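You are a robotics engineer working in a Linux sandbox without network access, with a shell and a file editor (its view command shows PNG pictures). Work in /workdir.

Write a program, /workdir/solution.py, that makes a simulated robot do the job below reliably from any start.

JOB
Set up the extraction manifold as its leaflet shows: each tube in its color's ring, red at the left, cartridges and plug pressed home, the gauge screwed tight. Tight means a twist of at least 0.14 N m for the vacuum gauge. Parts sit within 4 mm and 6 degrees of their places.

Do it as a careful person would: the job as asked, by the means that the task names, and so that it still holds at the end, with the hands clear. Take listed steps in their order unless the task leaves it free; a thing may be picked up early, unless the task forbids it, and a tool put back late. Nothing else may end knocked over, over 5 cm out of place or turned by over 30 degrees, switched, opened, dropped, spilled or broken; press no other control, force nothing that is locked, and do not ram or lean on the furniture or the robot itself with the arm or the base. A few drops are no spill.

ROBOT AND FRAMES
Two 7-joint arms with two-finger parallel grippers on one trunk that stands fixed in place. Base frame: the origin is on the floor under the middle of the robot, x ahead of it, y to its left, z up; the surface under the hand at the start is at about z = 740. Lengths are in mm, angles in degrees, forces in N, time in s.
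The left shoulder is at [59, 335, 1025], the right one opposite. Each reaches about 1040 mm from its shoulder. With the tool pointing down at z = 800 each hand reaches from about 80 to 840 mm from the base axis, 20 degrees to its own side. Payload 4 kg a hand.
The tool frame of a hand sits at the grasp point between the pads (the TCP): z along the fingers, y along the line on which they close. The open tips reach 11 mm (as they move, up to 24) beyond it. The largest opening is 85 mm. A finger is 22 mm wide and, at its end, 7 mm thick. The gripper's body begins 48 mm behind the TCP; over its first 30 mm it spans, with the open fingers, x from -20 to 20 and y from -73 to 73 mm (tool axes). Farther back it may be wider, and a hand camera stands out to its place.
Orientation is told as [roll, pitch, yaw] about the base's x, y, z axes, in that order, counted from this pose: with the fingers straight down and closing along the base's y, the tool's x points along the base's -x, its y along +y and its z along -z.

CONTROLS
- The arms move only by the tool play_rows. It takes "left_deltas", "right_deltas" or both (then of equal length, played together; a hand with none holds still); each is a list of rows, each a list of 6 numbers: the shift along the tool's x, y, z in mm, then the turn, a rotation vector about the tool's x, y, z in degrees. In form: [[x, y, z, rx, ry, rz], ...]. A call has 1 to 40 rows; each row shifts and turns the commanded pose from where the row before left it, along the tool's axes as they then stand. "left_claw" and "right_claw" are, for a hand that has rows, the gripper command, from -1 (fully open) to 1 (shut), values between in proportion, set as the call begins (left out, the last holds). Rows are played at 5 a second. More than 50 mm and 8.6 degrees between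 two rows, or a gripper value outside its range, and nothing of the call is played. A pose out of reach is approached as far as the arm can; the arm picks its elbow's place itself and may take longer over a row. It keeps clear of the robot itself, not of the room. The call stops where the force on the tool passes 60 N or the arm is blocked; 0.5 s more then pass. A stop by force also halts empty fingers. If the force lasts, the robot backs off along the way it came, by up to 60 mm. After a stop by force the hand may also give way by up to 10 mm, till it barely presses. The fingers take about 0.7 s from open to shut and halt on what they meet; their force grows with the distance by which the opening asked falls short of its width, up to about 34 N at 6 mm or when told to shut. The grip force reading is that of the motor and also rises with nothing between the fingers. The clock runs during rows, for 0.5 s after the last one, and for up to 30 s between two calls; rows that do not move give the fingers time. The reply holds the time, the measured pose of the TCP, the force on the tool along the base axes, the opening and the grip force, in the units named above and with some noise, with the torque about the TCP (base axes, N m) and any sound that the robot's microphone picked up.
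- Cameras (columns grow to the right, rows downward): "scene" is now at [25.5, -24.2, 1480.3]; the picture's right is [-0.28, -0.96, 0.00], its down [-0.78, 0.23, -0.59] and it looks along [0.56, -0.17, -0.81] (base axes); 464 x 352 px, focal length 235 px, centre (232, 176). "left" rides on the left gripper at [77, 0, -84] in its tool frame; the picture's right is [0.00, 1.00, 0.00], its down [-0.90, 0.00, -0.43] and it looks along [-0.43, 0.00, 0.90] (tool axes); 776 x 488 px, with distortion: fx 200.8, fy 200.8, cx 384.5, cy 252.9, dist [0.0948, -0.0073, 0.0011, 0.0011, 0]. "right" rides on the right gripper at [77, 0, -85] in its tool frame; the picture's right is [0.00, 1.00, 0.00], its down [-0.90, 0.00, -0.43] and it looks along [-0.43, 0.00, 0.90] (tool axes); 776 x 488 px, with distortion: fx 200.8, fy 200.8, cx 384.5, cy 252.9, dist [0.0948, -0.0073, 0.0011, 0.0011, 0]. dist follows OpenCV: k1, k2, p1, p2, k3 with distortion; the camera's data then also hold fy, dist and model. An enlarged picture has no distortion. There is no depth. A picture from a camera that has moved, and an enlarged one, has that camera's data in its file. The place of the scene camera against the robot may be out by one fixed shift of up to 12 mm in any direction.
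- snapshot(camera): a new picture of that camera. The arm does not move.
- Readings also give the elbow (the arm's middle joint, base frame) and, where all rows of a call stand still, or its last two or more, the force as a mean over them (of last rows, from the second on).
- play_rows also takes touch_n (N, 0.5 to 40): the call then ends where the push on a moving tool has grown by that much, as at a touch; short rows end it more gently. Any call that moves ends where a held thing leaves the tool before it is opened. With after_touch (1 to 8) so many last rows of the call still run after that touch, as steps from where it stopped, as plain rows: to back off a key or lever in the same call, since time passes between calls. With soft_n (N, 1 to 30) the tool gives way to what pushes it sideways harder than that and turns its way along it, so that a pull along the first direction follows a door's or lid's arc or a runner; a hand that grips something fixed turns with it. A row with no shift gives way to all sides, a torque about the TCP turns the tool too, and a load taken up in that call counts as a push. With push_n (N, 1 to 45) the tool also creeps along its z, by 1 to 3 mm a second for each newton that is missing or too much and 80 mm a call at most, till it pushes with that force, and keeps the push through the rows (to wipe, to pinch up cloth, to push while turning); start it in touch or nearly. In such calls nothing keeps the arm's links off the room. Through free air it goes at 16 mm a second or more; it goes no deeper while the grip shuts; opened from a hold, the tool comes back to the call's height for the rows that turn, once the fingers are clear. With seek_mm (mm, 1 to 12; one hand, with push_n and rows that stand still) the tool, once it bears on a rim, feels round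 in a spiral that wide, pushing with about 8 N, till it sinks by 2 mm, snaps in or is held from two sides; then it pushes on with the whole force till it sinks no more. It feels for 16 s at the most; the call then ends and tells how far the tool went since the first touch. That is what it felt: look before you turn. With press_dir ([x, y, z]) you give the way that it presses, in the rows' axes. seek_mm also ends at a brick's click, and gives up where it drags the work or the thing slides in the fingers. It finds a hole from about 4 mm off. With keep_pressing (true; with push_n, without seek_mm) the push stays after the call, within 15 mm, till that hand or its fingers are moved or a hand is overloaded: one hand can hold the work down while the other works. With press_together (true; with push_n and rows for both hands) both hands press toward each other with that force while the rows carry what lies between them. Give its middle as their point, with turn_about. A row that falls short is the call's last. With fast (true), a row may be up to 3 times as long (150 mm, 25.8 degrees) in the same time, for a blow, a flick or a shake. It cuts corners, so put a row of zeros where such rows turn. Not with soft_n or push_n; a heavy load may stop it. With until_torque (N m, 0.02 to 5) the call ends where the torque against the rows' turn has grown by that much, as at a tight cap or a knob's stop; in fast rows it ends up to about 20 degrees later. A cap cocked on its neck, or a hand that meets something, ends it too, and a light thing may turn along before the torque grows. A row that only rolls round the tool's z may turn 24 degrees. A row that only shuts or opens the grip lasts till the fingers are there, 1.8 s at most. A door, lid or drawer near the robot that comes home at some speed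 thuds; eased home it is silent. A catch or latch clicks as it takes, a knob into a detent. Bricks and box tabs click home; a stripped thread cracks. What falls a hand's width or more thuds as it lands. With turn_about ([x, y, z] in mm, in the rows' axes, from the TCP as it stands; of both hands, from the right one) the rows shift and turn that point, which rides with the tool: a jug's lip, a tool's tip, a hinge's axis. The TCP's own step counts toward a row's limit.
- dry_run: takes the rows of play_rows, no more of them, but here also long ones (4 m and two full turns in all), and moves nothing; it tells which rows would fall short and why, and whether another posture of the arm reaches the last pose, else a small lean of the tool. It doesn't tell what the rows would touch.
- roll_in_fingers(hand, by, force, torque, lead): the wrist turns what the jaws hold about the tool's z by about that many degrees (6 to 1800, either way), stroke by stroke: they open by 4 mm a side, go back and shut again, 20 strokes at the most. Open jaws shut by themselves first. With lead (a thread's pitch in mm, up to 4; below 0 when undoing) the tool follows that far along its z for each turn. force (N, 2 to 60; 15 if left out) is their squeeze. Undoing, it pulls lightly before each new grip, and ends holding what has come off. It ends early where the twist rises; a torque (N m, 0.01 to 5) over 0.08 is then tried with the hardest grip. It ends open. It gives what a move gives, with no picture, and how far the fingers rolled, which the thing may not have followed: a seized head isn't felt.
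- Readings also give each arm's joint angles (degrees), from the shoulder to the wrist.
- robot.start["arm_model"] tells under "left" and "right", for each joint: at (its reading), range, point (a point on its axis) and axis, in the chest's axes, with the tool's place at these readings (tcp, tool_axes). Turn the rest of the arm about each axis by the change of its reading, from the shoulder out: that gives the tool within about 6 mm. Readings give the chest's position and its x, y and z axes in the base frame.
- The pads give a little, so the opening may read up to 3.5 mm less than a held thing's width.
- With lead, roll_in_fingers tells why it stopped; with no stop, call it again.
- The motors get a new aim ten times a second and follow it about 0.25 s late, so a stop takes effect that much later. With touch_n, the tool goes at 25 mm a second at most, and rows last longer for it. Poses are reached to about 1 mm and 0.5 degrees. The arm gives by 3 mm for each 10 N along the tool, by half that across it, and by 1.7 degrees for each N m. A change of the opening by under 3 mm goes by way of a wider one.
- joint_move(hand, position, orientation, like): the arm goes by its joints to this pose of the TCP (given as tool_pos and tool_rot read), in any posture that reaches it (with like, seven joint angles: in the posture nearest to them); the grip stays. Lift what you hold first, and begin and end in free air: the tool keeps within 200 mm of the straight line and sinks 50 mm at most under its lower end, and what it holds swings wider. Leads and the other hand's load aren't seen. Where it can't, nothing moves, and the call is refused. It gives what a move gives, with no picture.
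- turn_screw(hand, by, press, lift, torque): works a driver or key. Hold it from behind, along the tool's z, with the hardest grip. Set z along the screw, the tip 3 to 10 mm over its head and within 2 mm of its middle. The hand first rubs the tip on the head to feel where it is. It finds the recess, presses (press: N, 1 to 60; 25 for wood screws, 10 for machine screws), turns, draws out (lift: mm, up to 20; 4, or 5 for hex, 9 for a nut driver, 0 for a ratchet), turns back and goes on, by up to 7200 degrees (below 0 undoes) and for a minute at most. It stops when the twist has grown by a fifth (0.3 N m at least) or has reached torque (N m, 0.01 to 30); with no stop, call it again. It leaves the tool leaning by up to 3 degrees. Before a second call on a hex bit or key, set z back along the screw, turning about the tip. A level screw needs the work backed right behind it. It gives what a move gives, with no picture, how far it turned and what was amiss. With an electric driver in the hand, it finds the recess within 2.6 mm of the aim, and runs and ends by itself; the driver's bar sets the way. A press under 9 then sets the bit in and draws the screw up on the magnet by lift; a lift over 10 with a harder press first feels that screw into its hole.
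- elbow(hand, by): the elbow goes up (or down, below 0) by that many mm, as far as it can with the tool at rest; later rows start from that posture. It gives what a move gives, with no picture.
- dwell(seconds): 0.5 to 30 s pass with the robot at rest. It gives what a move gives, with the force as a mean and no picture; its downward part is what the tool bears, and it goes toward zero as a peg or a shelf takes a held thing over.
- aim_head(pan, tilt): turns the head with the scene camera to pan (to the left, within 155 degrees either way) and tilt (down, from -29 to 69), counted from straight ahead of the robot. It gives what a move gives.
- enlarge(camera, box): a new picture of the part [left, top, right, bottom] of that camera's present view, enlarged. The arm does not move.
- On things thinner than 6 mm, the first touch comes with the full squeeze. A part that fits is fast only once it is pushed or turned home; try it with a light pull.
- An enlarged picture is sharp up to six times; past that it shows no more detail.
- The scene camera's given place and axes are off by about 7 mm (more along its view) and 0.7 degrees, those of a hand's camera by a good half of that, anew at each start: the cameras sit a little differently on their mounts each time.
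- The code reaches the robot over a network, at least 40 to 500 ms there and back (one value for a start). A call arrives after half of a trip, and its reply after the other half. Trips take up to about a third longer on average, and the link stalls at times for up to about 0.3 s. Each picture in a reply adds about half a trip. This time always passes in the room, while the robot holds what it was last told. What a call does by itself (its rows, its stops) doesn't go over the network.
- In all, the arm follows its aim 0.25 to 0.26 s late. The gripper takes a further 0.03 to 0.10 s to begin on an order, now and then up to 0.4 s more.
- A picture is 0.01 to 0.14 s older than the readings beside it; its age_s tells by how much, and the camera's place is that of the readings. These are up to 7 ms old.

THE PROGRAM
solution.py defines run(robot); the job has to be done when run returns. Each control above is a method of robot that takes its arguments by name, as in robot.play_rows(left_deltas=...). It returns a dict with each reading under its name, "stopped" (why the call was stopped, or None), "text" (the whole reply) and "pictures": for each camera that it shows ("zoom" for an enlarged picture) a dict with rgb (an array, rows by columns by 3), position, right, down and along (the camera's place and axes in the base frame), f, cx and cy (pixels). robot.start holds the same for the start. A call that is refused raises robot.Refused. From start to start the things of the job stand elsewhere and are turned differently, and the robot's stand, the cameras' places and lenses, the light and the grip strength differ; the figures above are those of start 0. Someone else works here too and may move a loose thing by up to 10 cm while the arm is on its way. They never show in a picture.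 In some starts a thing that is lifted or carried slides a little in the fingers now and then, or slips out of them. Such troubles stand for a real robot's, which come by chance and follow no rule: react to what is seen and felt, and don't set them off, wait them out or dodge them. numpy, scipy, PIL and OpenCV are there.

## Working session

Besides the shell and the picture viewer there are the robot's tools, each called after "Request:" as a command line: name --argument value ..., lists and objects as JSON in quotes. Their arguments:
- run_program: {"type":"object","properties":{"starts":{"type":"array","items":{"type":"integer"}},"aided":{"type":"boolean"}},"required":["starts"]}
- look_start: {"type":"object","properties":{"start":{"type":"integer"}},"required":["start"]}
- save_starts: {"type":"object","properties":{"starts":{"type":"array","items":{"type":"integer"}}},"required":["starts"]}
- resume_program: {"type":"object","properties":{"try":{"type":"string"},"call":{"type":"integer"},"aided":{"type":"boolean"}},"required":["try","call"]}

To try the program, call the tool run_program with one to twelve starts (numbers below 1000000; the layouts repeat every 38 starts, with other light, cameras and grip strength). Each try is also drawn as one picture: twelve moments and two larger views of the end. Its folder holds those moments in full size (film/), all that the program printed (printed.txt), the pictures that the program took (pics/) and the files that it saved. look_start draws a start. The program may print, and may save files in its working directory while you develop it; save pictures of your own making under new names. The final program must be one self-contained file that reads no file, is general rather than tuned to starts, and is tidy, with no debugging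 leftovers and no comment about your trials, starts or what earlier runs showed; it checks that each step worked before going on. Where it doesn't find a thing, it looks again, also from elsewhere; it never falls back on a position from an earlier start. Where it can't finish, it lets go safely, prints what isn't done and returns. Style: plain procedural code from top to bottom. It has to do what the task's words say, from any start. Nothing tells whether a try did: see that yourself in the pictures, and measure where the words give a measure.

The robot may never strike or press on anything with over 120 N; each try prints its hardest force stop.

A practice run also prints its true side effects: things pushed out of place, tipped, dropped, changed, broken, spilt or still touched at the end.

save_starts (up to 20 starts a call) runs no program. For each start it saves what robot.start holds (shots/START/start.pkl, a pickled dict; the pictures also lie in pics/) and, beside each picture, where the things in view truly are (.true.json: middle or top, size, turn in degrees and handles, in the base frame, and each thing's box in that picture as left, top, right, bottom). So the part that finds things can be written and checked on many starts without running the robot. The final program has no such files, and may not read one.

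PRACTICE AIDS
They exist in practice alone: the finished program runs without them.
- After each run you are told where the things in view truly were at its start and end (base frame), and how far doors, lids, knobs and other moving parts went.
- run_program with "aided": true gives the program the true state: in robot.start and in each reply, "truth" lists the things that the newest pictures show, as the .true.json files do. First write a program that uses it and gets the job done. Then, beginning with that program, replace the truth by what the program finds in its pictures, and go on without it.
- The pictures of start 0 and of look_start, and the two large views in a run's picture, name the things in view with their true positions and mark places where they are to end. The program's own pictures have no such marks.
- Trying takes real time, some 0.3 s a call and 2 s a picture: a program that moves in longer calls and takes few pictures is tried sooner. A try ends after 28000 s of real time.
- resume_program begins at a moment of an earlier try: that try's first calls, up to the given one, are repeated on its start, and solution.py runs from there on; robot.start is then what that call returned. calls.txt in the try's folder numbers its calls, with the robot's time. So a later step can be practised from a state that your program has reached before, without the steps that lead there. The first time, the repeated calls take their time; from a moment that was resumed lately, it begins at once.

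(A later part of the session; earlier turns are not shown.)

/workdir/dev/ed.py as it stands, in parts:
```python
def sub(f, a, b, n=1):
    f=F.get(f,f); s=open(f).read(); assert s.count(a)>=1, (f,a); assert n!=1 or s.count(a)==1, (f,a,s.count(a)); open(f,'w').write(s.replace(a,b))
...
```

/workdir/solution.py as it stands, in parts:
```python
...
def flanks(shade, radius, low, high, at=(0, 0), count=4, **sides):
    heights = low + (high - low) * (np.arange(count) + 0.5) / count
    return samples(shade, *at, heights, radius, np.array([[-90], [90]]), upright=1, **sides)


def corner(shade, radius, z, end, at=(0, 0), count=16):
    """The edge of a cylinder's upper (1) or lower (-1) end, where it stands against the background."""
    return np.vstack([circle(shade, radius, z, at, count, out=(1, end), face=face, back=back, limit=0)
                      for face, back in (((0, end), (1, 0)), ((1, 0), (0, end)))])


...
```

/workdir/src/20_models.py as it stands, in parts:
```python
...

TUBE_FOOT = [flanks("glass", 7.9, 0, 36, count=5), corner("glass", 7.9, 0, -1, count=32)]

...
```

```bash
cd /workdir; cat src/40_arm.py src/50_plan.py
```

```text
# ---------------------------------------------------------------- the arms

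JOINT_SIGNS = {"left": np.array([-1, 1, 1, 1, 1, 1, 1]), "right": np.array([1, 1, -1, 1, -1, 1, -1])}


def reading(hand, what):
    return np.array(state["reply"][f"{hand}_{what}"], float)


def tool_pose(hand):
    pose = shift(*reading(hand, "tool_pos"))
    pose[:3, :3] = Rotation.from_euler("xyz", reading(hand, "tool_rot"), degrees=True).as_matrix()
    return pose @ FINGERS_DOWN


def chain(hand, joints):
    """The tool's pose for joint readings."""
    arm = state["arm"][hand]
    q = np.moveaxis(np.asarray(joints, float) * JOINT_SIGNS[hand], -1, 0)
    elbow = shift(*arm["shoulder"]) @ turn("z", q[0]) @ turn("y", q[1]) @ turn("z", q[2]) @ shift(z=arm["upper"])
    wrist = elbow @ turn("y", q[3]) @ turn("z", q[4]) @ shift(z=arm["fore"])
    return wrist @ turn("y", q[5]) @ turn("z", q[6] + arm["roll"]) @ shift(z=arm["hand"])


def learn_arms(start):
    state["arm"] = {}
    for hand in HANDS:
        model = start["arm_model"][hand]
        points = np.array(model["point"]) @ np.array(start["chest axes"]) + start["chest position"]
        arm = state["arm"][hand] = {
            "shoulder": points[1], "upper": norm(points[3] - points[1]), "fore": norm(points[5] - points[3]),
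            "hand": norm(np.array(model["tcp"]) - model["point"][5]), "range": np.array(model["range"]), "roll": 0.0}
        arm["roll"] = yaw_of(inverse(chain(hand, reading(hand, "joint angles"))) @ tool_pose(hand))


def postures(hand, tools):
    """Joint readings for tool poses, for several places of the elbow, with a cost for each."""
    arm = state["arm"][hand]
    side = 1 if hand == "left" else -1
    swing = np.array([-30, -15, 0, 15, 30, 45, 60])
    reach = spot(tools, z=-arm["hand"]) - arm["shoulder"]
    span, ahead = norm(reach), unit(reach)
    a, b = arm["upper"], arm["fore"]
    foot = np.clip((a * a - b * b + span * span) / (2 * span), -a, a)
    top = unit(UP - ahead * ahead[:, 2:])
    out = (np.cos(np.radians(swing))[:, None] * top[:, None]
           + side * np.sin(np.radians(swing))[:, None] * np.cross(top, ahead)[:, None])
    upper = ahead[:, None] * foot[:, None, None] + out * np.sqrt(a * a - foot * foot)[:, None, None]
    axes = along(np.zeros(3), unit(upper))
    fore = np.einsum("nkji,nkj->nki", axes[..., :3, :3], unit(reach[:, None] - upper))
    axes = axes @ along(np.zeros(3), fore)
    rest = np.swapaxes(axes, -1, -2)[..., :3, :3] @ (tools @ turn("z", -arm["roll"]))[:, None, :3, :3]
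    q = np.degrees(np.stack([
        np.arctan2(upper[..., 1], upper[..., 0]), np.arccos(np.clip(upper[..., 2] / a, -1, 1)),
        np.arctan2(fore[..., 1], fore[..., 0]), np.arccos(np.clip(fore[..., 2], -1, 1)),
        np.arctan2(rest[..., 1, 2], rest[..., 0, 2]), np.arccos(np.clip(rest[..., 2, 2], -1, 1)),
        np.arctan2(rest[..., 2, 1], -rest[..., 2, 0])], -1)) * JOINT_SIGNS[hand]
    room = np.minimum(q - arm["range"][:, 0], arm["range"][:, 1] - q)
    room[..., 3] = np.minimum(q[..., 3] - 12, room[..., 3])
    room[..., 5] = np.minimum(q[..., 5] - 18, room[..., 5])
    room[..., [4, 6]] -= 6
    cost = (np.clip(1 - room / 25, 0, None) ** 2).sum(-1) * 3 + ((swing - 10) / 40) ** 2
    cost += (q[..., 0] / 90) ** 4 + (q[..., 2] / 110) ** 4
    off_trunk = norm((reach + arm["shoulder"])[:, None, :2]) > 260
    return q, np.where((room.min(-1) > 6) & (upper[..., 2] > 60) & off_trunk, cost, np.inf)


def solve_arm(hand, stations):
    """The best posture for each run of tool poses (runs, stations, 4, 4): joints at each station, and cost."""
    runs, count = stations.shape[:2]
    q, cost = postures(hand, stations.reshape(-1, 4, 4))
    q, cost = q.reshape(runs, count, -1, 7), cost.reshape(runs, count, -1).max(1)
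    if count > 1:
        cost[np.abs(np.diff(q, axis=1)).max((1, 3)) > 50] = np.inf
    best = cost.argmin(1)
    return q[np.arange(runs), :, best], cost[np.arange(runs), best]



# ---------------------------------------------------------------- choosing grips and paths

GAP = 4.0       # how much wider than a thing the fingers open at the least
BACK = 65.0     # how far behind a grip the hand stops to look
FINGER = np.array(      # balls: x, out from the pad's face, back from the tip, radius
    [(x, 3.5, back, 3.5) for x in (-7.5, 0, 7.5) for back in (3.5, 12, 22, 33)]
    + [(x, out, 0.8, 0.8) for x in (-10.2, 10.2) for out in (0.8, 6.2)]
    + [(x, 8.5, back, 5) for x in (-2.5, 2.5) for back in (11, 22, 34)]
    + [(x, 6.5, back, 6.5) for x in (-13, 13) for back in (47, 59)] + [(0, 15, 50, 11), (0, 24, 66, 16)])
PALM = np.array(        # balls: x, y, z, radius
    [(0, y, -68, 22) for y in (-48, -24, 0, 24, 48)] + [(-36, y, -92, 30) for y in (-14, 14)]
    + [(88, 0, -95, 32), (52, 0, -108, 26), (0, 0, -112, 45), (0, 0, -160, 48), (0, 0, -215, 55), (0, 0, -300, 65)])


def finger_reach(width):
    return np.interp(width, [30, 40, 85], [24, 22.7, 11])


def hand_balls(width):
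    """Balls (x, y, z, radius) that fill the hand at an opening, in the tool's frame."""
    width = np.asarray(width, float)[..., None]
    x, out, back, radius = FINGER.T
    fingers = [np.stack(np.broadcast_arrays(x, side * (width / 2 + out), finger_reach(width) - back, radius), -1)
               for side in (-1, 1)]
    return np.concatenate([*fingers, np.broadcast_to(PALM, width.shape[:-1] + PALM.shape)], -2)


def height_over_table(poses, balls):
    return (dot(poses[..., None, 2, :3], balls[..., :3]) - balls[..., 3]).min(-1) + poses[..., 2, 3] - TABLE


def round_grips(kind, low, high, radius, thorough):
    """Grips on one section of a round part; the longer the line that the pads bear on, the better."""
    heights = np.arange(high - 1.25 + 8 * thorough, low - 8 * thorough, -4)
    height, depth, pitch = grid(heights, (-2, 0.5, 3, 5.5, 8, 12), np.arange(-140, 141, 10))
    tips = shift(z=height) @ turn("y", pitch) @ FINGERS_DOWN @ shift(z=depth)
    line = carry(inverse(tips), np.outer(np.arange(low + 0.25, high, 0.5), UP))
    bite = 0.5 * ((np.abs(line[..., 0]) < 9) & (line[..., 2] < -2) & (line[..., 2] > -35)).sum(-1)
    tools = tips @ shift(z=-finger_reach(2 * radius))
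    solids = KINDS[kind]["solids"] + np.outer(KINDS[kind]["solids"][:, 6] > radius, [0, 0, -2, 2, 0, 0, 2])
    free = bite >= min(high - low, 4)
    balls = hand_balls(2 * radius + 1)
    for back in (0, 10):
        free &= (gap_to(solids, carry(tools @ shift(z=-back), balls[:, :3])) > balls[:, 3]).all(-1)
    unseen = np.exp(-((pitch - 36) / 20) ** 2) * KINDS[kind]["length"] / 60
    cost = 8 / (np.minimum(bite, 16) + 1) + 0.7 * (np.minimum(np.abs(pitch), 90) / 50) ** 2 + unseen
    cost = np.where(free, cost + 0.02 * (high - tips[:, 2, 3]), np.inf)
    if not thorough:
        least = np.tile(cost.reshape(len(heights), -1).min(0), len(heights))
        free &= (cost == least) & (np.abs(pitch) <= 60)
    return tools[free], np.full(free.sum(), 2.0 * radius), pitch[free], cost[free]


@functools.cache
def grips(kind, thorough):
    """Ways to hold a thing: the tool's poses in its frame, the widths between the pads, the pitches and the costs.

    Thoroughness 0 gives the usual ones, 1 all, and 2 those off its middle, where a finger wedges it out of a corner.
    """
    if thorough == 2:
        tools, widths, pitches, costs = (np.concatenate([column] * 2) for column in grips(kind, 1))
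        return tools @ shift(y=np.repeat([-3, 3], len(tools) // 2)), widths, pitches, costs + 3
    if kind == "rack":      # by one post, with the camera over the rings
        end, x, pitch = grid((0, 180), (77, 80, 83), np.arange(-24, 25, 8))
        tools = turn("z", end) @ shift(x, 0, 70) @ turn("y", pitch) @ FINGERS_DOWN @ shift(z=-12)
        return tools, np.full(len(x), 24.0), pitch, (pitch / 16) ** 2 + np.abs(x - 81) / 6
    if kind == "lid":       # by the middle of the port bar
        pitch = np.arange(-32, 33, 8)
        tools = shift(z=29.5 + 11 * np.abs(np.sin(np.radians(pitch)))) @ turn("y", pitch) @ FINGERS_DOWN @ shift(z=-24)
        return tools, np.full(len(pitch), 26.0), pitch, (pitch / 16) ** 2
    sections = [round_grips(kind, *hold, thorough) for hold in KINDS[kind]["holds"]]
    if kind == "plug" and thorough:     # from end to end
        tools = shift(z=14.5) @ turn("x", 90) @ FINGERS_DOWN @ shift(x=np.array([-4, 0, 4]), z=-19)
        sections.append((tools, np.full(3, 29.0), np.full(3, 90), np.array([2.5, 2, 2.5])))
    return [np.concatenate(column) for column in zip(*sections)]


def crowding(name, tools, widths, rise):
    """The cost of closeness for a hand that comes along its fingers, shuts on a thing, and rises."""
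    floor = height_over_table(tools, hand_balls(widths + 2 * GAP))
    gaps = np.where(floor > 0.8, 25.0, 0.0)
    for back, up, opening in ((0, 0, GAP), (0, 0, 0), (14, 0, GAP), (32, 0, GAP), (BACK, 0, GAP),
                              (0, rise / 5, 0), (0, rise / 2, 0)):
        left = gaps > 0.6
        poses = shift(z=up) @ tools[left] @ shift(z=-back)
        gaps[left] = np.minimum(gaps[left], clearance(poses, hand_balls(widths[left] + opening), [name]))
    closeness = 4.5 * np.exp(-gaps.clip(0) / 3.5) + np.exp(-gaps.clip(0) / 12) + np.exp(-floor.clip(0) / 2)
    return np.where(gaps > 0.6, closeness, np.inf)


def roomy_opening(name, tool, width):
    """The opening at which the fingers keep clear of both a thing and its neighbours by the most."""
    gaps = np.arange(GAP, 3.1 * GAP)
    poses = np.repeat(tool @ shift(z=np.array([[0], [-14], [-32]])), len(gaps), 1)
    balls = hand_balls(width + gaps)
    room = np.minimum(clearance(poses, balls, [name]), height_over_table(poses, balls) + 3).min(0)
    return width + gaps[np.argmax(np.minimum(room, gaps / 2) + gaps / 10)]


def stances(name, poses, tools, widths, rise, hands=HANDS):
    """For each hand, pose of a thing and grip: the cost, and the joints behind the grip, at it and over it."""
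    shape = (len(hands), len(poses), len(tools))
    tools, widths = (poses[:, None] @ tools).reshape(-1, 4, 4), np.tile(widths, len(poses))
    room = crowding(name, tools, widths, rise)
    fits = np.isfinite(room)
    costs, joints = np.full((len(hands), len(room)), np.inf), np.zeros((len(hands), len(room), 3, 7))
    stations = np.stack([tools[fits] @ shift(z=-BACK), tools[fits], shift(z=rise) @ tools[fits]], 1)
    for k, hand in enumerate(hands if fits.any() else ()):
        joints[k, fits], costs[k, fits] = solve_arm(hand, stations)
    costs += room + state["chance"].random(costs.shape) * min(0.4 * state["attempt"], 1.5)
    return costs.reshape(shape), joints.reshape(*shape, 3, 7)


def plan_pick(name, places, rise, onward=0, good=(4, np.inf, np.inf)):
    """The best hand and grip that take a thing and can also bring it to one of these places (all spins given)."""
    plan = {"cost": np.inf}
    for thorough, enough in enumerate(good[:1] if name in LARGE else good):
        plan = min(plan, best_grip(name, places, rise, onward, thorough), key=cost_of)
        if plan["cost"] < enough:
            break
    return plan


def cost_of(plan):
    return plan["cost"]


def best_grip(name, places, rise, onward, thorough):
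    tools, widths, pitches, grip_costs = grips(kind_of(name), thorough)
    poses = spun(kind_of(name), things[name])
    here, joints = stances(name, poses, tools, widths, 45)
    here += grip_costs + 0.7 * (np.array(HANDS) != state["hand"])[:, None, None]
    families = np.arange(len(tools)) if name in LARGE else 100 * pitches + widths
    tried = [np.where(families == family, costs, np.inf) for costs in here.min(1) for family in np.unique(families)]
    tried = np.unique([costs.argmin() for costs in tried if np.isfinite(costs.min())])
    if not len(tried) or not len(places):
        return {"cost": np.inf}
    there, later = stances(name, places, tools[tried], widths[tried], rise)
    there += np.reshape(onward, (-1, 1))
    side, k = np.unravel_index((here[..., tried].min(1) + there.min(1)).argmin(), (2, len(tried)))
    turning = np.abs(joints[side, :, tried[k], None, 2] - later[side, :, k, 2]).max(-1)
    total = here[side, :, tried[k], None] + there[side, :, k] + 0.003 * turning
    spin = total.min(1).argmin()
    return {"cost": total.min(), "name": name, "hand": HANDS[side], "width": widths[tried[k]],
            "tool": poses[spin] @ tools[tried[k]], "joints": joints[side, spin, tried[k], 0]}


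def plan_put(places, rise, onward=0):
    """The number of the best of these places for the held thing, and the joints over it."""
    hand = state["hand"]
    costs, joints = stances(state["held"], places, inverse(state["grip"])[None], [state["width"]], rise, [hand])
    joints = joints[0, :, 0, 2]
    costs = costs.ravel() + onward + 0.003 * np.abs(joints - reading(hand, "joint angles")).max(-1)
    log("put cost %.1f" % costs.min())  # dev
    return (costs.argmin(), joints[costs.argmin()]) if np.isfinite(costs).any() else (None, None)


def resting_places(name):
    """Where a thing can wait: a tube in a free socket, anything else on a free patch that both hands reach."""
    kind = kind_of(name)
    if "tube" in kind and "holder" in things:
        sockets = things["holder"] @ shift(*np.transpose(WIDE_SOCKETS), 5)
        return sockets[clearance(sockets, np.array([[0, 0, 50, 0]]), [name]) > 12]
    patches = shift(*grid(np.arange(400, 661, 20), np.arange(-340, 361, 20)), TABLE)
    size = 125 if name in LARGE else 70
    ring = carry(SPINS[::2], [(radius, 0, 20) for radius in (size / 3, size / 1.5, size)]).reshape(-1, 3)
    room = clearance(patches, np.c_[ring, np.full(len(ring), 15)], [name])
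    patch = patches[np.argmax(room.clip(-30, 10) - norm(spot(patches)[:, :2] - (500, 0)) / 40)]
    if name in LARGE:
        return patch @ SPINS[::3]
    lying = patch @ SPINS[::3] @ turn("y", 87 if kind == "cartridge" else 90) @ shift(*-middle(kind, np.eye(4)))
    return shift(z=TABLE - lowest_point(kind, lying)) @ lying


def waiting_places(name):
    """Resting places with all their spins, and what it would cost to bring the thing from each to its seat."""
    kind, pose = kind_of(name), things[name]
    rests, onward = resting_places(name), []
    for things[name] in rests:
        onward.append(min(plan_pick(name, free_seats(name), KINDS[kind]["rise"], good=(np.inf, np.inf))["cost"], 30))
    things[name] = pose
    places = spun(kind, rests)
    return places, np.repeat(onward, len(places) // len(rests))


def hand_and_load(hand):
    balls = hand_balls(reading(hand, "gripper_width"))
    if state["held"] and hand == state["hand"]:
        corners = np.vstack(hulls(kind_of(state["held"])))
        points = np.vstack([corners * scale for scale in ((1, 1, 1), (0.6, 1, 1), (0.2, 1, 1), (1, 1, 0.5))])
        balls = np.vstack([balls, np.c_[carry(state["grip"], points), np.ones(len(points))]])
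    return balls


def nearest_posture(hand, poses, joints, extra=0):
    """Of some poses, the one with a good posture near these joints: (pose, joints), or None."""
    q, cost = postures(hand, poses)
    cost = cost + np.abs(q - joints).max(-1) / 15 + np.reshape(extra, (-1, 1))
    k, swing = np.unravel_index(cost.argmin(), cost.shape)
    return (poses[k], q[k, swing]) if np.isfinite(cost.min()) else None


def plan_route(hand, goal):
    """Stops (pose, joints) that lead the hand up, over everything on the bench, and down to a goal."""
    balls, start = hand_and_load(hand), (tool_pose(hand), reading(hand, "joint angles"))
    routes = [[goal]] if np.abs(goal[1] - start[1]).max() < 10 else []
    for height, retreat in ((150, 0), (200, 0), (255, 0), (255, 60), (320, 0), (320, 60), (320, 120), (380, 120)):
        routes.append([goal])
        for pose, joints in (goal, start):
            rise = max(height - height_over_table(pose, balls), 0)
            inward = unit((state["arm"][hand]["shoulder"] - spot(pose)) * (1, 1, 0))
            moves = np.outer(np.array([0, 0.3, 0.7]) * rise + retreat, inward) + rise * UP
            stop = nearest_posture(hand, shift(*moves.T) @ pose, joints, (0, 1, 2))
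            routes[-1][:0] = [stop] if stop and rise + retreat > 8 else []
    margins = []
    for route in routes:
        joints = [start[1], *[stop[1] for stop in route]]
        path = chain(hand, np.concatenate([np.linspace(a, b, 24) for a, b in zip(joints, joints[1:])]))
        gaps = np.minimum(clearance(path, balls, most=40.0), height_over_table(path, balls))
        points = carry(path, balls[:, :3])[..., :2]
        wanted = [min(gaps[end], 25) - 4 + norm(points - points[end]).max(-1) / 3 for end in (0, -1)]
        margins.append((gaps - np.minimum(np.minimum(*wanted), 40)).min().clip(None, 0))
        if margins[-1] == 0:
            break
    log("route", np.argmax(margins), np.round(margins))  # dev
    return routes[np.argmax(margins)]


def plan_peek(hand, over, joints, target, span):
    """A pose near `over` from which the hand's camera sees a point past the held thing, and the joints for it."""
    lens = state["lens"][hand][1]
    side, back = grid((1, -1, 0.5, -0.5, 0), (0, 45, 90))
    ahead = unit((over @ lens)[:3, 2] * (1, 1, 0))
    peeks = shift(*np.outer(-ahead, back)) @ over @ shift(y=side * span)
    room = np.min([clearance(shift(*(part * (spot(over) - spot(peeks))).T) @ peeks, hand_and_load(hand))
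                   for part in (0, 0.35, 0.7)], 0)
    seen_at = carry(inverse(peeks @ lens), [target])[:, 0]
    behind_hand = np.maximum(np.arctan2(seen_at[:, 1], seen_at[:, 2]) - 0.15, 0)
    costs = 4 * (1 - abs(side)) + back / 45 + 15 * behind_hand + 30 * np.exp(-room / 6)
    return nearest_posture(hand, peeks, joints, costs) or (over, joints)
```

```bash
cd /workdir; cat src/60_move.py; cat dev/devtail.py dev/ed.py dev/p1.py
```

```text
# ---------------------------------------------------------------- moving and looking

PARKING = {"left": (400, 490, 1080), "right": (400, -620, 1080)}
OUTLOOKS = {    # for each hand: where its camera stands, what it looks at, and how it is turned
    "right": [((450, -380, 1160), (590, -400), -30), ((450, -30, 1160), (570, -90), -90),
              ((620, -200, 1160), (570, -150), -180), ((550, -490, 1140), (560, -370), 90)],
    "left": [((420, -90, 1160), (500, -60), 90), ((520, 150, 1160), (680, 140), 30),
             ((620, 10, 1160), (560, 20), 180), ((630, 290, 1120), (660, 130), -90)]}


def note(reply):
    """Keeps a reply's readings and sounds, and notices when the held thing has left the fingers."""
    state["reply"] = reply
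    state["calls"] += 1  # dev
    heard = [line for line in reply["text"].splitlines() if line.startswith("heard")]
    state["heard"] += " ".join(heard)
    if heard or reply["stopped"]: log("  !", heard, (reply["stopped"] or "")[:110])  # dev
    if state["held"]:
        name, hand = state["held"], state["hand"]
        things[name] = tool_pose(hand) @ state["grip"]
        if reading(hand, "gripper_width") < 0.6 * state["width"]:
            state["held"] = None
            del things[name]
            raise lost(f"the {name} has slipped out of the fingers")
    return reply


def play(hand, rows, claw=None, **options):
    options[hand + "_deltas"] = [[float(value) for value in row] for row in rows]
    if claw is not None:
        options[hand + "_claw"] = float(claw)
    reply = state["robot"].play_rows(**options)
    state["reply"] = reply
    if reply["stopped"] or "push_n" in options:
        state["aim"][hand] = tool_pose(hand)
    return note(reply)


def follow(hand, poses, **options):
    """Plays a row for each pose."""
    rows = [step_between(a, b) for a, b in zip([state["aim"][hand], *poses], poses)]
    state["aim"][hand] = poses[-1]
    return play(hand, rows, **options)


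def glide(hand, pose, stride=25, **options):
    start = state["aim"][hand]
    step = step_between(start, pose)
    count = int(min(max(norm(step[:3]) / stride, norm(step[3:]) / 6), 39)) + 1
    return follow(hand, [start @ nudge(step * (k + 1) / count) for k in range(count)], **options)


def set_fingers(hand, width):
    """Opens the fingers to a width, or shuts them with their whole force at 0."""
    play(hand, [np.zeros(6)], claw=np.clip((42.3 - width) / 43, -1, 1) if width else 1)


def swing(hand, pose, joints):
    """Moves by the joints; a path that bows far from the straight line is taken in halves."""
    start = reading(hand, "joint angles")
    path = chain(hand, np.linspace(start, joints, 13))
    points = spot(path)
    bow, sag = norm(points - np.linspace(points[0], points[-1], 13)).max(), min(points[[0, -1], 2]) - points[:, 2].min()
    if bow > 150 or sag > 30:
        swing(hand, path[6], (start + joints) / 2)
        swing(hand, pose, joints)
        return
    angles = Rotation.from_matrix((pose @ FINGERS_DOWN)[:3, :3]).as_euler("xyz", degrees=True)
    try:
        reply = state["robot"].joint_move(hand=hand, position=spot(pose).tolist(), orientation=angles.tolist(),
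                                          like=joints.tolist())
        state["reply"] = reply
        state["aim"][hand] = tool_pose(hand) if reply["stopped"] else pose
        note(reply)
    except state["robot"].Refused as refusal:
        log("REFUSED", refusal, start, joints, spot(pose))  # dev
        if np.abs(joints - start).max() > 40:
            raise Setback("the arm cannot get there") from refusal
        glide(hand, pose)
    if np.abs(reading(hand, "joint angles") - joints).max() > 15: log("posture", reading(hand, "joint angles"), joints)  # dev
    if norm(step_between(tool_pose(hand), pose)) > 8:
        raise lost("the arm was held up on its way")


def travel(hand, pose, joints):
    for stop in plan_route(hand, (pose, joints)):
        swing(hand, *stop)


def park(hand):
    if norm(spot(tool_pose(hand)) - PARKING[hand]) > 30:
        poses = shift(*PARKING[hand]) @ SPINS @ FINGERS_DOWN
        travel(hand, *nearest_posture(hand, poses, reading(hand, "joint angles")))


def clear_way_for(hand):
    park(HANDS[1 - HANDS.index(hand)])


def look(hand, point, radius):
    """An enlarged view of what lies within a radius of a point."""
    lens, camera = state["lens"][hand]
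    local = carry(inverse(tool_pose(hand) @ camera), [point])[0]
    half = np.clip(lens["f"] * radius / local[2], 140, 250) * np.array([1, 0.63])
    centre = np.clip(local[:2] / local[2] * lens["f"] + (lens["cx"], lens["cy"]), half,
                     np.array(lens["rgb"].shape[1::-1]) - half)
    box = np.r_[centre - half, centre + half].astype(int).tolist()
    state["calls"] += 1  # dev
    view = new_view(hand, state["robot"].enlarge(camera=hand, box=box)["pictures"]["zoom"])
    view["number"] = state["calls"]; dump(view)  # dev
    return view


def past_fingers(view):
    """The view without what the fingers and the held thing hide."""
    hand = view["hand"]
    balls = hand_balls(reading(hand, "gripper_width"))[:2 * len(FINGER), None]
    skin = balls[..., :3] + balls[..., 3:] * np.vstack([np.eye(3), -np.eye(3)])
    bodies = list(carry(tool_pose(hand), skin.reshape(2, -1, 3)))
    if state["held"] and hand == state["hand"]:
        bodies += [carry(things[state["held"]], hull) for hull in hulls(kind_of(state["held"]))]
    return covered(view, bodies)


def look_from(hand, eye, target, yaw):
    """Brings a hand's camera to a place and returns its view of a point on the bench; no view if out of reach."""
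    sight = unit(np.subtract(target, eye))
    camera = nudge(np.r_[eye, Rotation.align_vectors([sight], [-UP])[0].as_rotvec(degrees=True)])
    turns = np.array([0, -20, 20, -50, 50, -90, 90])
    poses = camera @ turn("z", yaw + turns) @ FINGERS_DOWN @ turn("y", 8) @ shift(-77, 0, 85)
    goal = nearest_posture(hand, poses, reading(hand, "joint angles"), np.abs(turns) / 8)
    if not goal:
        return []
    travel(hand, *goal)
    return [past_fingers(look(hand, target, 1.05 * norm(np.subtract(target, eye))))]


def survey():
    """Looks over the bench with the free hands; while a thing is missing, again from further round."""
    views = []
    for spread in (0, 1):
        for hand in ("right", "left") if state["hand"] == "right" else HANDS:
            if not (state["held"] and hand == state["hand"]):
                clear_way_for(hand)
                for eye, target, yaw in OUTLOOKS[hand]:
                    out = spread * np.r_[np.subtract(target, (560, -70)), 0]
                    views += look_from(hand, eye + 0.3 * out - spread * np.array([50, 0, 30]),
                                       (*target, TABLE + 20) + 0.7 * out, yaw)
        if not state["calibrated"]:
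            state["calibrated"] = calibrate(views)
            search_leaflet(views)
        missing = refresh(views)
        log("survey", spread, "missing", missing, *["\n  %s %s %.0f %.0f" % (name, spot(pose), tilt_of(pose), yaw_of(pose)) for name, pose in things.items()])  # dev
        if not missing:
            break
    state["stale"] = False


np.set_printoptions(suppress=True, precision=1, linewidth=220)
LOG = []
def log(*a):
    if not LOG: LOG.append(open("log.txt", "w"))
    print("[%d %.0f]" % (state.get("calls", 0), state["reply"]["t"] if "reply" in state else 0), *a, file=LOG[0], flush=True)
DUMPS = []
TRUTH = [None]
def save_dumps():
    import pickle
    pickle.dump(DUMPS, open("dumps.pkl", "wb"))
def dump(view):
    import copy
    DUMPS.append(copy.deepcopy({"number": view["number"], "hand": view["hand"], "things": things, "tool": tool_pose(view["hand"]), "opening": reading(view["hand"], "gripper_width"),
                  "joints": reading(view["hand"], "joint angles"), "truth": TRUTH[0], "fits": [],
                  "state": {k: v for k, v in state.items() if k not in ("robot", "reply", "lens")}}))
    save_dumps()
def note_fit(view, name, pose):
    DUMPS[-1]["fits"].append((name, pose.copy()))
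class Spy:
    def __init__(self, robot): self.robot = robot
    def __getattr__(self, name): return getattr(self.robot, name)
    def enlarge(self, **k):
        reply = self.robot.enlarge(**k); TRUTH[0] = reply.get("truth"); return reply
plain_run = run
def run(robot):
    import traceback
    try: plain_run(Spy(robot))
    except Exception: log(traceback.format_exc()); raise
    save_dumps()
    log("END cpu %.0f" % time.process_time(), len(state["placed"]), state["tight"])
def sub(f, a, b, n=1):
    f=F.get(f,f); s=open(f).read(); assert s.count(a)>=1, (f,a); assert n!=1 or s.count(a)==1, (f,a,s.count(a)); open(f,'w').write(s.replace(a,b))
def between(f, start, end, new):
    f=F.get(f,f); s=open(f).read(); i=s.index(start); j=s.index(end,i) if end else len(s); open(f,'w').write(s[:i]+new+s[j:])
F={k:'/workdir/src/'+v for k,v in dict(H='10_head.py',M='20_models.py',V='30_vision.py',A='40_arm.py',P='50_plan.py',W='60_move.py',J='70_job.py').items()}
exec(open('/workdir/dev/vlib.py').read())
import os
for s in map(int,sys.argv[1:]):
    reset(s); t=time.time(); f='data/world%d.pkl'%s
    if os.path.exists(f): things.update(pickle.load(open(f,'rb'))); miss=[]
    else:
        V=survey_views(s); calibrate(V); search_leaflet(V); miss=refresh(V); pickle.dump(things,open(f,'wb'))
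    line='%d miss %s %.0fs:'%(s,miss,time.time()-t); t=time.time()
    for names in STEPS:
        for _ in names:
            todo=[n for n in names if not is_placed(n) and n in things]
            if not todo: continue
            plans=[plan_pick(n,free_seats(n),KINDS[kind_of(n)]['rise']) for n in todo]; p=min(plans,key=lambda p:p['cost'])
            if leaning_on(todo[0]): line+=" LEAN%.1f"%choose_pick(todo)["cost"]
            if p['cost']==np.inf:
                n=todo[0]; pl,on=waiting_places(n); p=plan_pick(n,pl,60,on); line+=' %s:INF(%.1f)'%(n[:3],p['cost']); things[n]=free_seats(n)[0]; state['placed'].append(n); continue
            n=p['name']; state.update(held=n,hand=p['hand'],width=p['width'],grip=inverse(p['tool'])@things[n])
            seats=free_seats(n); k,j=plan_put(seats,KINDS[kind_of(n)]['rise']); a=state['grip'][:3,2]
            line+=' %s:%s%.1f/%d'%(n[:3],p['hand'][0],p['cost'],round(np.degrees(np.arctan2(a[0],-a[2]))))+('F' if p['width']==22 else '')
            things[n]=seats[k]; state['held']=None; state['placed'].append(n)
    try: h,tool,j,a=plan_strokes(); line+=' screw:%s%d/%.0f'%(h[0],a,180-tilt_of(tool))
    except Setback: line+=' NOSCREW'
    print(line,'%.0fs'%(time.time()-t),flush=True)
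```

```bash
cd /workdir; cat src/70_job.py
```

```text
# ---------------------------------------------------------------- handling the parts

TIGHT = 0.19    # N m: the twist that the gauge needs, and a margin for the noise of the reading
PATIENCE = 10   # tries in a row that bring no part to its seat
STEPS = [["rack"], *[[name] for name in ROUND[:4]], ["lid"], list(ROUND[4:8]), ["plug"], ["gauge"]]


def close_look(hand, name):
    point, radius = (spot(things[name], z=40), 190) if name in LARGE else (middle(kind_of(name), things[name]), 90)
    return past_fingers(look(hand, point, radius))


def come_to(hand, name, tool, joints, opening):
    """Brings the open fingers round a thing, after a last look at it, and returns the tool's pose there."""
    clear_way_for(hand)
    state["hand"] = hand
    travel(hand, tool @ shift(z=-BACK), joints)
    set_fingers(hand, opening)
    before = things[name]
    if track(name, close_look(hand, name)) > 4.5:
        raise lost(f"the {name} has moved")
    tool = things[name] @ inverse(before) @ tool
    if not glide(hand, tool @ shift(z=-20), touch_n=4)["stopped"]:
        glide(hand, tool, 2, touch_n=4)
    miss = step_between(tool, tool_pose(hand))
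    log("at", name, miss, reading(hand, "force"), "opening", opening)  # dev
    if norm(miss[:3]) > 3.5:
        back_off(hand)
        raise lost(f"the way to the {name} is blocked")
    if state["reply"]["stopped"]:
        glide(hand, tool_pose(hand) @ shift(z=-0.8))
    return tool


def back_off(hand):
    glide(hand, state["aim"][hand] @ shift(z=-25), 5)
    glide(hand, state["aim"][hand] @ shift(z=25 - BACK))


def take_hold(hand, name, width, opening):
    set_fingers(hand, 0)
    log("grip", reading(hand, "gripper_width"), reading(hand, "grasp_force"), reading(hand, "force"))  # dev
    if abs(reading(hand, "gripper_width") - width + 0.5) > 4:
        set_fingers(hand, max(opening, reading(hand, "gripper_width") + GAP))
        back_off(hand)
        raise lost(f"the fingers did not get hold of the {name}")


def pick(plan):
    name, hand, width = plan["name"], plan["hand"], plan["width"]
    log("PICK", name, hand, "cost %.1f" % plan["cost"], "w", width, "tilt %.0f" % (180 - tilt_of(plan["tool"])), "part", spot(things[name]), "pitch %.0f" % np.degrees(np.arctan2(*((inverse(plan["tool"]) @ things[name])[[0, 2], 2] * (1, -1)))))  # dev
    opening = roomy_opening(name, plan["tool"], width)
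    tool = come_to(hand, name, plan["tool"], plan["joints"], opening)
    take_hold(hand, name, width, opening)
    grip = inverse(tool @ nudge(step_between(tool, tool_pose(hand)) * (1, 0, 1, 0, 1, 0))) @ things[name]
    off_centre = spot(grip, z=KINDS[kind_of(name)].get("length", 0) / 2)[1]
    state.update(held=name, width=width, grip=shift(y=-off_centre) @ grip)
    state["doubted"].discard(name)
    lift(45)


def lift(height):
    """Raises the held thing straight up, and further while it is still among others."""
    hand = state["hand"]
    glide(hand, shift(z=height) @ state["aim"][hand], 6)
    corners = np.vstack(hulls(kind_of(state["held"])))
    if clearance(things[state["held"]], np.c_[corners, np.zeros(len(corners))]) < 6:
        glide(hand, shift(z=50) @ state["aim"][hand], 10)


def bring_over(place, joints, base, rise):
    """Brings the held thing over a place, by way of a look at its base and at the grip; returns the tool's goal."""
    name, hand = state["held"], state["hand"]
    clear_way_for(hand)
    over = shift(z=rise) @ place @ inverse(state["grip"])
    target = spot(place, z=KINDS[kind_of(name)]["mouth"])
    travel(hand, *plan_peek(hand, over, joints, target, 110 if name in LARGE else 45))
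    eye = spot(tool_pose(hand) @ state["lens"][hand][1])
    view = look(hand, eye + 100 * unit(unit(middle(kind_of(name), things[name]) - eye) + unit(target - eye)), 110)
    slid = track_held(view, tool_pose(hand))
    things[name] = tool_pose(hand) @ state["grip"]
    if base:
        before = things[base]
        if track(base, past_fingers(view)) > 5:
            raise Setback(f"the {base} has moved")
        place = things[base] @ inverse(before) @ place
    if slid is None and name not in state["doubted"]:
        state["doubted"].add(name)
        raise Setback(f"the {name} does not show in the fingers")
    if slid and slid > (14 if name in LARGE else 6):
        raise Setback(f"the {name} has slid in the fingers")
    tool = place @ inverse(state["grip"])
    glide(hand, shift(z=rise) @ tool)
    return tool


def short_of(tool):
    return spot(tool_pose(state["hand"]))[2] - spot(tool)[2]


def lower(tool, mouth):
    """Lowers the held thing, slowly where it enters and where it lands, and says whether it has touched."""
    hand = state["hand"]
    if short_of(tool) < mouth + 14 or not glide(hand, shift(z=mouth + 12) @ tool, touch_n=4)["stopped"]:
        heights = np.r_[np.arange(mouth + 11, mouth - 5, -1.4), np.arange(mouth - 6, 5, -20), np.arange(5, -5, -1.2)]
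        heights = heights[(heights == np.minimum.accumulate(heights)) & (heights > -5) & (heights < short_of(tool))]
        follow(hand, shift(z=heights) @ tool, touch_n=2.5)
    log("lowered %.1f" % short_of(tool), "off", (spot(tool_pose(hand)) - spot(tool))[:2], reading(hand, "force"), bool(state["reply"]["stopped"]))  # dev
    return bool(state["reply"]["stopped"])


def press(force, **options):
    """Presses the held thing straight down, eases off, and returns why the press ended."""
    hand = state["hand"]
    reply = play(hand, np.zeros((10, 6)), push_n=force, press_dir=(-tool_pose(hand)[2, :3]).tolist(), **options)
    log("pressed", force, options, spot(tool_pose(hand)), reading(hand, "force"), reply["stopped"])  # dev
    height = spot(tool_pose(hand))[2]  # dev
    for _ in range(3):
        if reading(hand, "force")[2] > 3:
            glide(hand, shift(z=0.28 * reading(hand, "force")[2]) @ state["aim"][hand])
    log("eased %.1f" % (spot(tool_pose(hand))[2] - height), reading(hand, "force"))  # dev
    return reply["stopped"] or ""


def feel_in(tool, mouth, slack):
    """Lowers the held thing into a hole; where it lands on the rim, tries again all round."""
    hand = state["hand"]
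    ahead = turn("z", yaw_of(tool_pose(hand)))
    for x, y in ((0, 0), (1.4, 0), (-1.4, 0), (0, 1.4), (0, -1.4), (2.8, 0), (-2.8, 0)):
        lower(shift(*spot(ahead, x, y)) @ tool, mouth)
        if short_of(tool) < slack:
            return True
        if abs(short_of(tool) - mouth) > 6:
            return False
        glide(hand, shift(z=10) @ state["aim"][hand], 5)
    return False


def thread_in(tool, mouth, slack):
    """Lowers the held thing into a shallow port; where it may have landed on the rim, feels for the hole."""
    if not lower(tool, mouth) or short_of(tool) > mouth + 5:
        return False
    return short_of(tool) < slack or "sank" in press(8, seek_mm=4) or short_of(tool) < slack


def snap_in(tool, mouth, slack):
    """Lowers the held thing into its port and presses till it snaps."""
    state["heard"] = ""
    if not lower(tool, mouth) and "snap" not in state["heard"] or short_of(tool) > mouth + 5:
        return False
    for force, options in ((13, {}), (16, {"seek_mm": 4})):
        if "snap" not in state["heard"] or short_of(tool) > slack + 1:
            press(force, **options)
    return "snap" in state["heard"] or abs(short_of(tool)) < slack


def let_go(pose):
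    name, hand = state["held"], state["hand"]
    state["held"], things[name] = None, pose
    set_fingers(hand, roomy_opening(name, tool_pose(hand), state["width"]))
    back_off(hand)


def confirm(name):
    """Looks whether a thing that has been let go sits in its seat."""
    kind, seat, view = kind_of(name), things[name], close_look(state["hand"], name)
    pose = fit(kind, seat, [view], np.array([3, 3, 2, 1.5, 1.5, 2] if name in LARGE else [0.7, 0.7, 4, 1, 1, 0.1]))
    score, seen = match(kind, pose, [view])
    log("confirm", name, "%.2f %.2f" % (score, seen), step_between(seat, pose), view["number"])  # dev
    note_fit(view, name, pose)  # dev
    if score < 0.65 or seat_under(name, pose) is None:
        raise lost(f"the {name} may not sit in its place")
    if name in LARGE:
        things[name] = shift(*spot(pose)[:2], spot(seat)[2]) @ turn("z", yaw_of(pose))
    state["placed"].append(name)


def seat_held():
    """Puts the held thing into a free seat; returns False if this grip reaches none."""
    name = state["held"]
    kind, seats = KINDS[kind_of(name)], free_seats(name)
    k, joints = plan_put(seats, kind["rise"])
    if k is None:
        return False
    tool = bring_over(seats[k], joints, kind["base"], kind["rise"])
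    put_in = {"cartridge": snap_in, "plug": snap_in, "gauge": thread_in}.get(kind_of(name), feel_in)
    if not put_in(tool, kind["mouth"], kind["slack"]):
        lift(max(kind["rise"] - short_of(tool), 10))
        raise Setback(f"the {name} does not go in")
    let_go(tool @ state["grip"])
    confirm(name)
    return True


def set_down(places, onward):
    """Puts the held thing down to wait."""
    name = state["held"]
    k, joints = plan_put(places, 60, onward)
    if k is None:
        raise Setback(f"there is no room to put the {name} down")
    base = "holder" if "tube" in name and "holder" in things else None
    tool = bring_over(places[k], joints, base, 100 if base else 60)
    if not feel_in(tool, 27 if base else 0, 6):
        lift(60)
        raise lost(f"something is in the way of the {name}")
    let_go(settled(kind_of(name), tool @ state["grip"]) if name in ROUND else tool @ state["grip"])


def leaning_on(name):
    """A loose round part that rests on this thing, or None."""
    for other in ROUND:
        if name in LARGE and other in things and not is_placed(other) and tilt_of(things[other]) > 15:
            balls = spine(kind_of(other))
            points = carry(inverse(things[name]) @ things[other], balls[:, :3])
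            if ((gap_to(KINDS[name]["solids"], points) < balls[:, 3] + 2.5) & (points[:, 2] > 24)).any():
                return other
    return None


def choose_pick(names):
    """The pick that takes one of some like things to its seat, or else to where it can be gripped better."""
    other = leaning_on(names[0])
    if other:
        plan = plan_pick(other, spun(kind_of(other), resting_places(other)), 60)
        if plan["cost"] < np.inf:
            return plan
    plan = min((plan_pick(name, free_seats(name), KINDS[kind_of(name)]["rise"]) for name in names), key=cost_of)
    for name in names:
        if plan["cost"] == np.inf:
            places, onward = waiting_places(name)
            plan = plan_pick(name, places, 60, onward)
    if plan["cost"] == np.inf:
        raise lost(f"no grip reaches the {kind_of(names[0])}")
    return plan


def advance(names):
    """Takes one of some like things a step further."""
    known = [name for name in names if name in things]
    if not known or "tank" not in things:
        raise lost(f"the {'tank' if known else kind_of(names[0])} is not in sight")
    if not state["held"]:
        pick(choose_pick(known))
    name = state["held"]
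    if name not in names:
        set_down(spun(kind_of(name), resting_places(name)), 0)
    elif not seat_held():
        set_down(*waiting_places(name))


def twist_on(hand, point):
    """The mean torque about the upright through a point."""
    torques = []
    for _ in range(6):
        note(state["robot"].dwell(seconds=0.5))
        lever = (spot(tool_pose(hand)) - point) / 1000
        torques.append(reading(hand, "torque")[2] + np.cross(lever, reading(hand, "force"))[2])
    return np.mean(torques)


def plan_strokes():
    """The hand, its pose where a stroke on the gauge begins, the joints behind that, and the stroke's angle."""
    heading, pitch = grid(np.arange(0, 360, 10), (0, -8, 8, -16, 16, -26, 26))
    centre = shift(*spot(things["gauge"], z=27)) @ turn("z", yaw_of(things["tank"]))
    tools = centre @ turn("z", heading) @ turn("y", pitch) @ FINGERS_DOWN @ shift(z=4 - finger_reach(40))
    room = crowding("gauge", tools, np.full(len(tools), 48 - GAP), 0).reshape(36, -1)
    plans = []
    for hand, angle in itertools.product(HANDS, (60, 40, 20)):
        turned = [centre @ turn("z", -angle * part) @ inverse(centre) @ tools for part in (0.5, 1)]
        joints, costs = solve_arm(hand, np.stack([tools @ shift(z=-BACK), tools, *turned], 1))
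        costs += np.max([np.roll(room, k, 0) for k in range(angle // 10 + 1)], 0).ravel()
        costs += (pitch / 12) ** 2 + 160 / angle + 0.5 * (hand != state["hand"])
        plans.append((costs.min(), hand, tools[costs.argmin()], joints[costs.argmin(), 0], angle))
    cost, *plan = min(plans, key=lambda plan: plan[0])
    log("STROKES cost %.1f" % cost, plan[0], plan[3], "tilt %.0f" % (180 - tilt_of(plan[1])))  # dev
    if cost == np.inf:
        raise lost("no hand can turn the gauge")
    return plan


def tighten():
    """Screws the gauge in, stroke by stroke; once it is snug, in small steps till the twist is measured as tight."""
    hand, tool, joints, angle = plan_strokes()
    tool = come_to(hand, "gauge", tool, joints, 48)
    axis = shift(*spot(things["gauge"]))
    tool, twists, screwed, snug = inverse(axis) @ tool, [0.0], 0, False

    def stroke(degrees):
        return axis @ shift(z=-min((screwed + degrees) * 0.004, 4.2)) @ turn("z", -degrees) @ tool

    def give_way():
        axis[:2, 3] += 0.08 * reading(hand, "force")[:2]

    while screwed < 1800 and state["tight"] is None:
        take_hold(hand, "gauge", 40, 48)
        give_way()
        turned = 0
        if not snug:
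            snug = follow(hand, [stroke(k * angle / 10) for k in range(1, 11)], until_torque=0.13)["stopped"]
            turned = -yaw_of(tool_pose(hand) @ inverse(tool))
            log("stroke", reading(hand, "force"), reading(hand, "torque").round(2).tolist())  # dev
            give_way()
        while snug and turned < angle - 2 and state["tight"] is None:
            turned += 3
            glide(hand, stroke(turned))
            twists.append(twist_on(hand, spot(axis)))
            log("twist %.0f %.3f" % (screwed + turned, twists[-1]), reading(hand, "force"))  # dev
            snug = max(twists[-2:]) > 0.05 or len(twists) % 4
            if twists[-1] >= TIGHT or min(twists[-8:]) >= 0.16:
                state["tight"] = twists[-1]
        set_fingers(hand, 48)
        screwed += turned
        if state["tight"] is None:
            glide(hand, stroke(0))
    back_off(hand)
    state["stale"] = True
    if state["tight"] is None:
        raise Setback("the gauge's thread does not take")


def leave():
    """Puts down whatever is still held, and takes both hands out of the way."""
    for _ in range(3):
        try:
            if state["held"]:
                set_down(spun(kind_of(state["held"]), resting_places(state["held"])), 0)
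            for hand in (state["hand"], *HANDS):
                park(hand)
            return
        except Setback:
            state["attempt"] += 1
    if state["held"]:
        glide(state["hand"], shift(z=-350) @ tool_pose(state["hand"]), touch_n=3)
        let_go(things[state["held"]])


def begin(robot):
    things.clear()
    things["leaflet"] = shift(900, 500, TABLE) @ turn("y", -60)
    state.update(robot=robot, reply=robot.start, held=None, hand="right", placed=[], doubted=set(), stale=True,
                 calibrated=False, heard="", attempt=0, tight=None, chance=np.random.default_rng(0))
    state["calls"] = 0  # dev
    state["aim"] = {hand: tool_pose(hand) for hand in HANDS}
    state["mount"] = {hand: np.eye(4) for hand in HANDS}
    state["lens"] = {}
    for hand in HANDS:
        lens = robot.start["pictures"][hand]
        state["lens"][hand] = (lens, inverse(tool_pose(hand)) @ new_view(hand, lens)["camera"])
    learn_arms(robot.start)


def run(robot):
    begin(robot)
    most_placed = 0
    while state["attempt"] < PATIENCE:
        try:
            if state["stale"]:
                survey()
            steps = [[name for name in names if not is_placed(name)] for names in STEPS]
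            if any(steps):
                state["tight"] = state["tight"] if is_placed("gauge") else None
                advance(next(names for names in steps if names))
            elif state["tight"] is None:
                tighten()
            else:
                break
        except Setback as setback:
            print(f"Trying again: {setback}.")
            log("SETBACK", setback)  # dev
        state["attempt"] += 1
        if len(state["placed"]) > most_placed:
            most_placed, state["attempt"] = len(state["placed"]), 0
            state["doubted"].clear()
    leave()
    undone = [f"the {name} in its place" for names in STEPS for name in names if not is_placed(name)]
    undone += ["the gauge screwed tight"] * (state["tight"] is None)
    if undone:
        print("Not done:", ", ".join(undone) + ".")
    else:
        print(f"The manifold is set up; the gauge is tight at {state['tight']:.2f} N m.")
```

```bash
cd /workdir; python - <<'E'
exec(open('dev/ed.py').read())
sub('M','TUBE_FOOT = [flanks("glass", 7.9, 0, 36, count=5), corner("glass", 7.9, 0, -1, count=32)]','TUBE_FOOT = [flanks("glass", 7.5, 0, 36, count=5), corner("glass", 7.5, 2.5, -1, count=32)]')
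E
python dev/build.py; python -c "import ast;ast.parse(open('solution.py').read())"; wc -l solution.py; cat dev/build.py; ls runs | tail; df -h /workdir | tail -1
```

```text
1654 lines
1654 solution.py
import sys,glob,re
s=''.join(open(f).read() for f in sorted(glob.glob('/workdir/src/*.py')))
if 'final' in sys.argv: s=''.join(l for l in s.splitlines(True) if not l.rstrip().endswith('# dev'))
else: s+=open('/workdir/dev/devtail.py').read()
compile(s,'solution.py','exec'); open('/workdir/solution.py','w').write(s); print(len(s.splitlines()),'lines')
017_start26
017_start27
017_start3
017_start30
017_start6
017_start8
018_start22
018_start27
018_start3
019_start22
/dev/vda        252G  1.9G   80G   3% /
```

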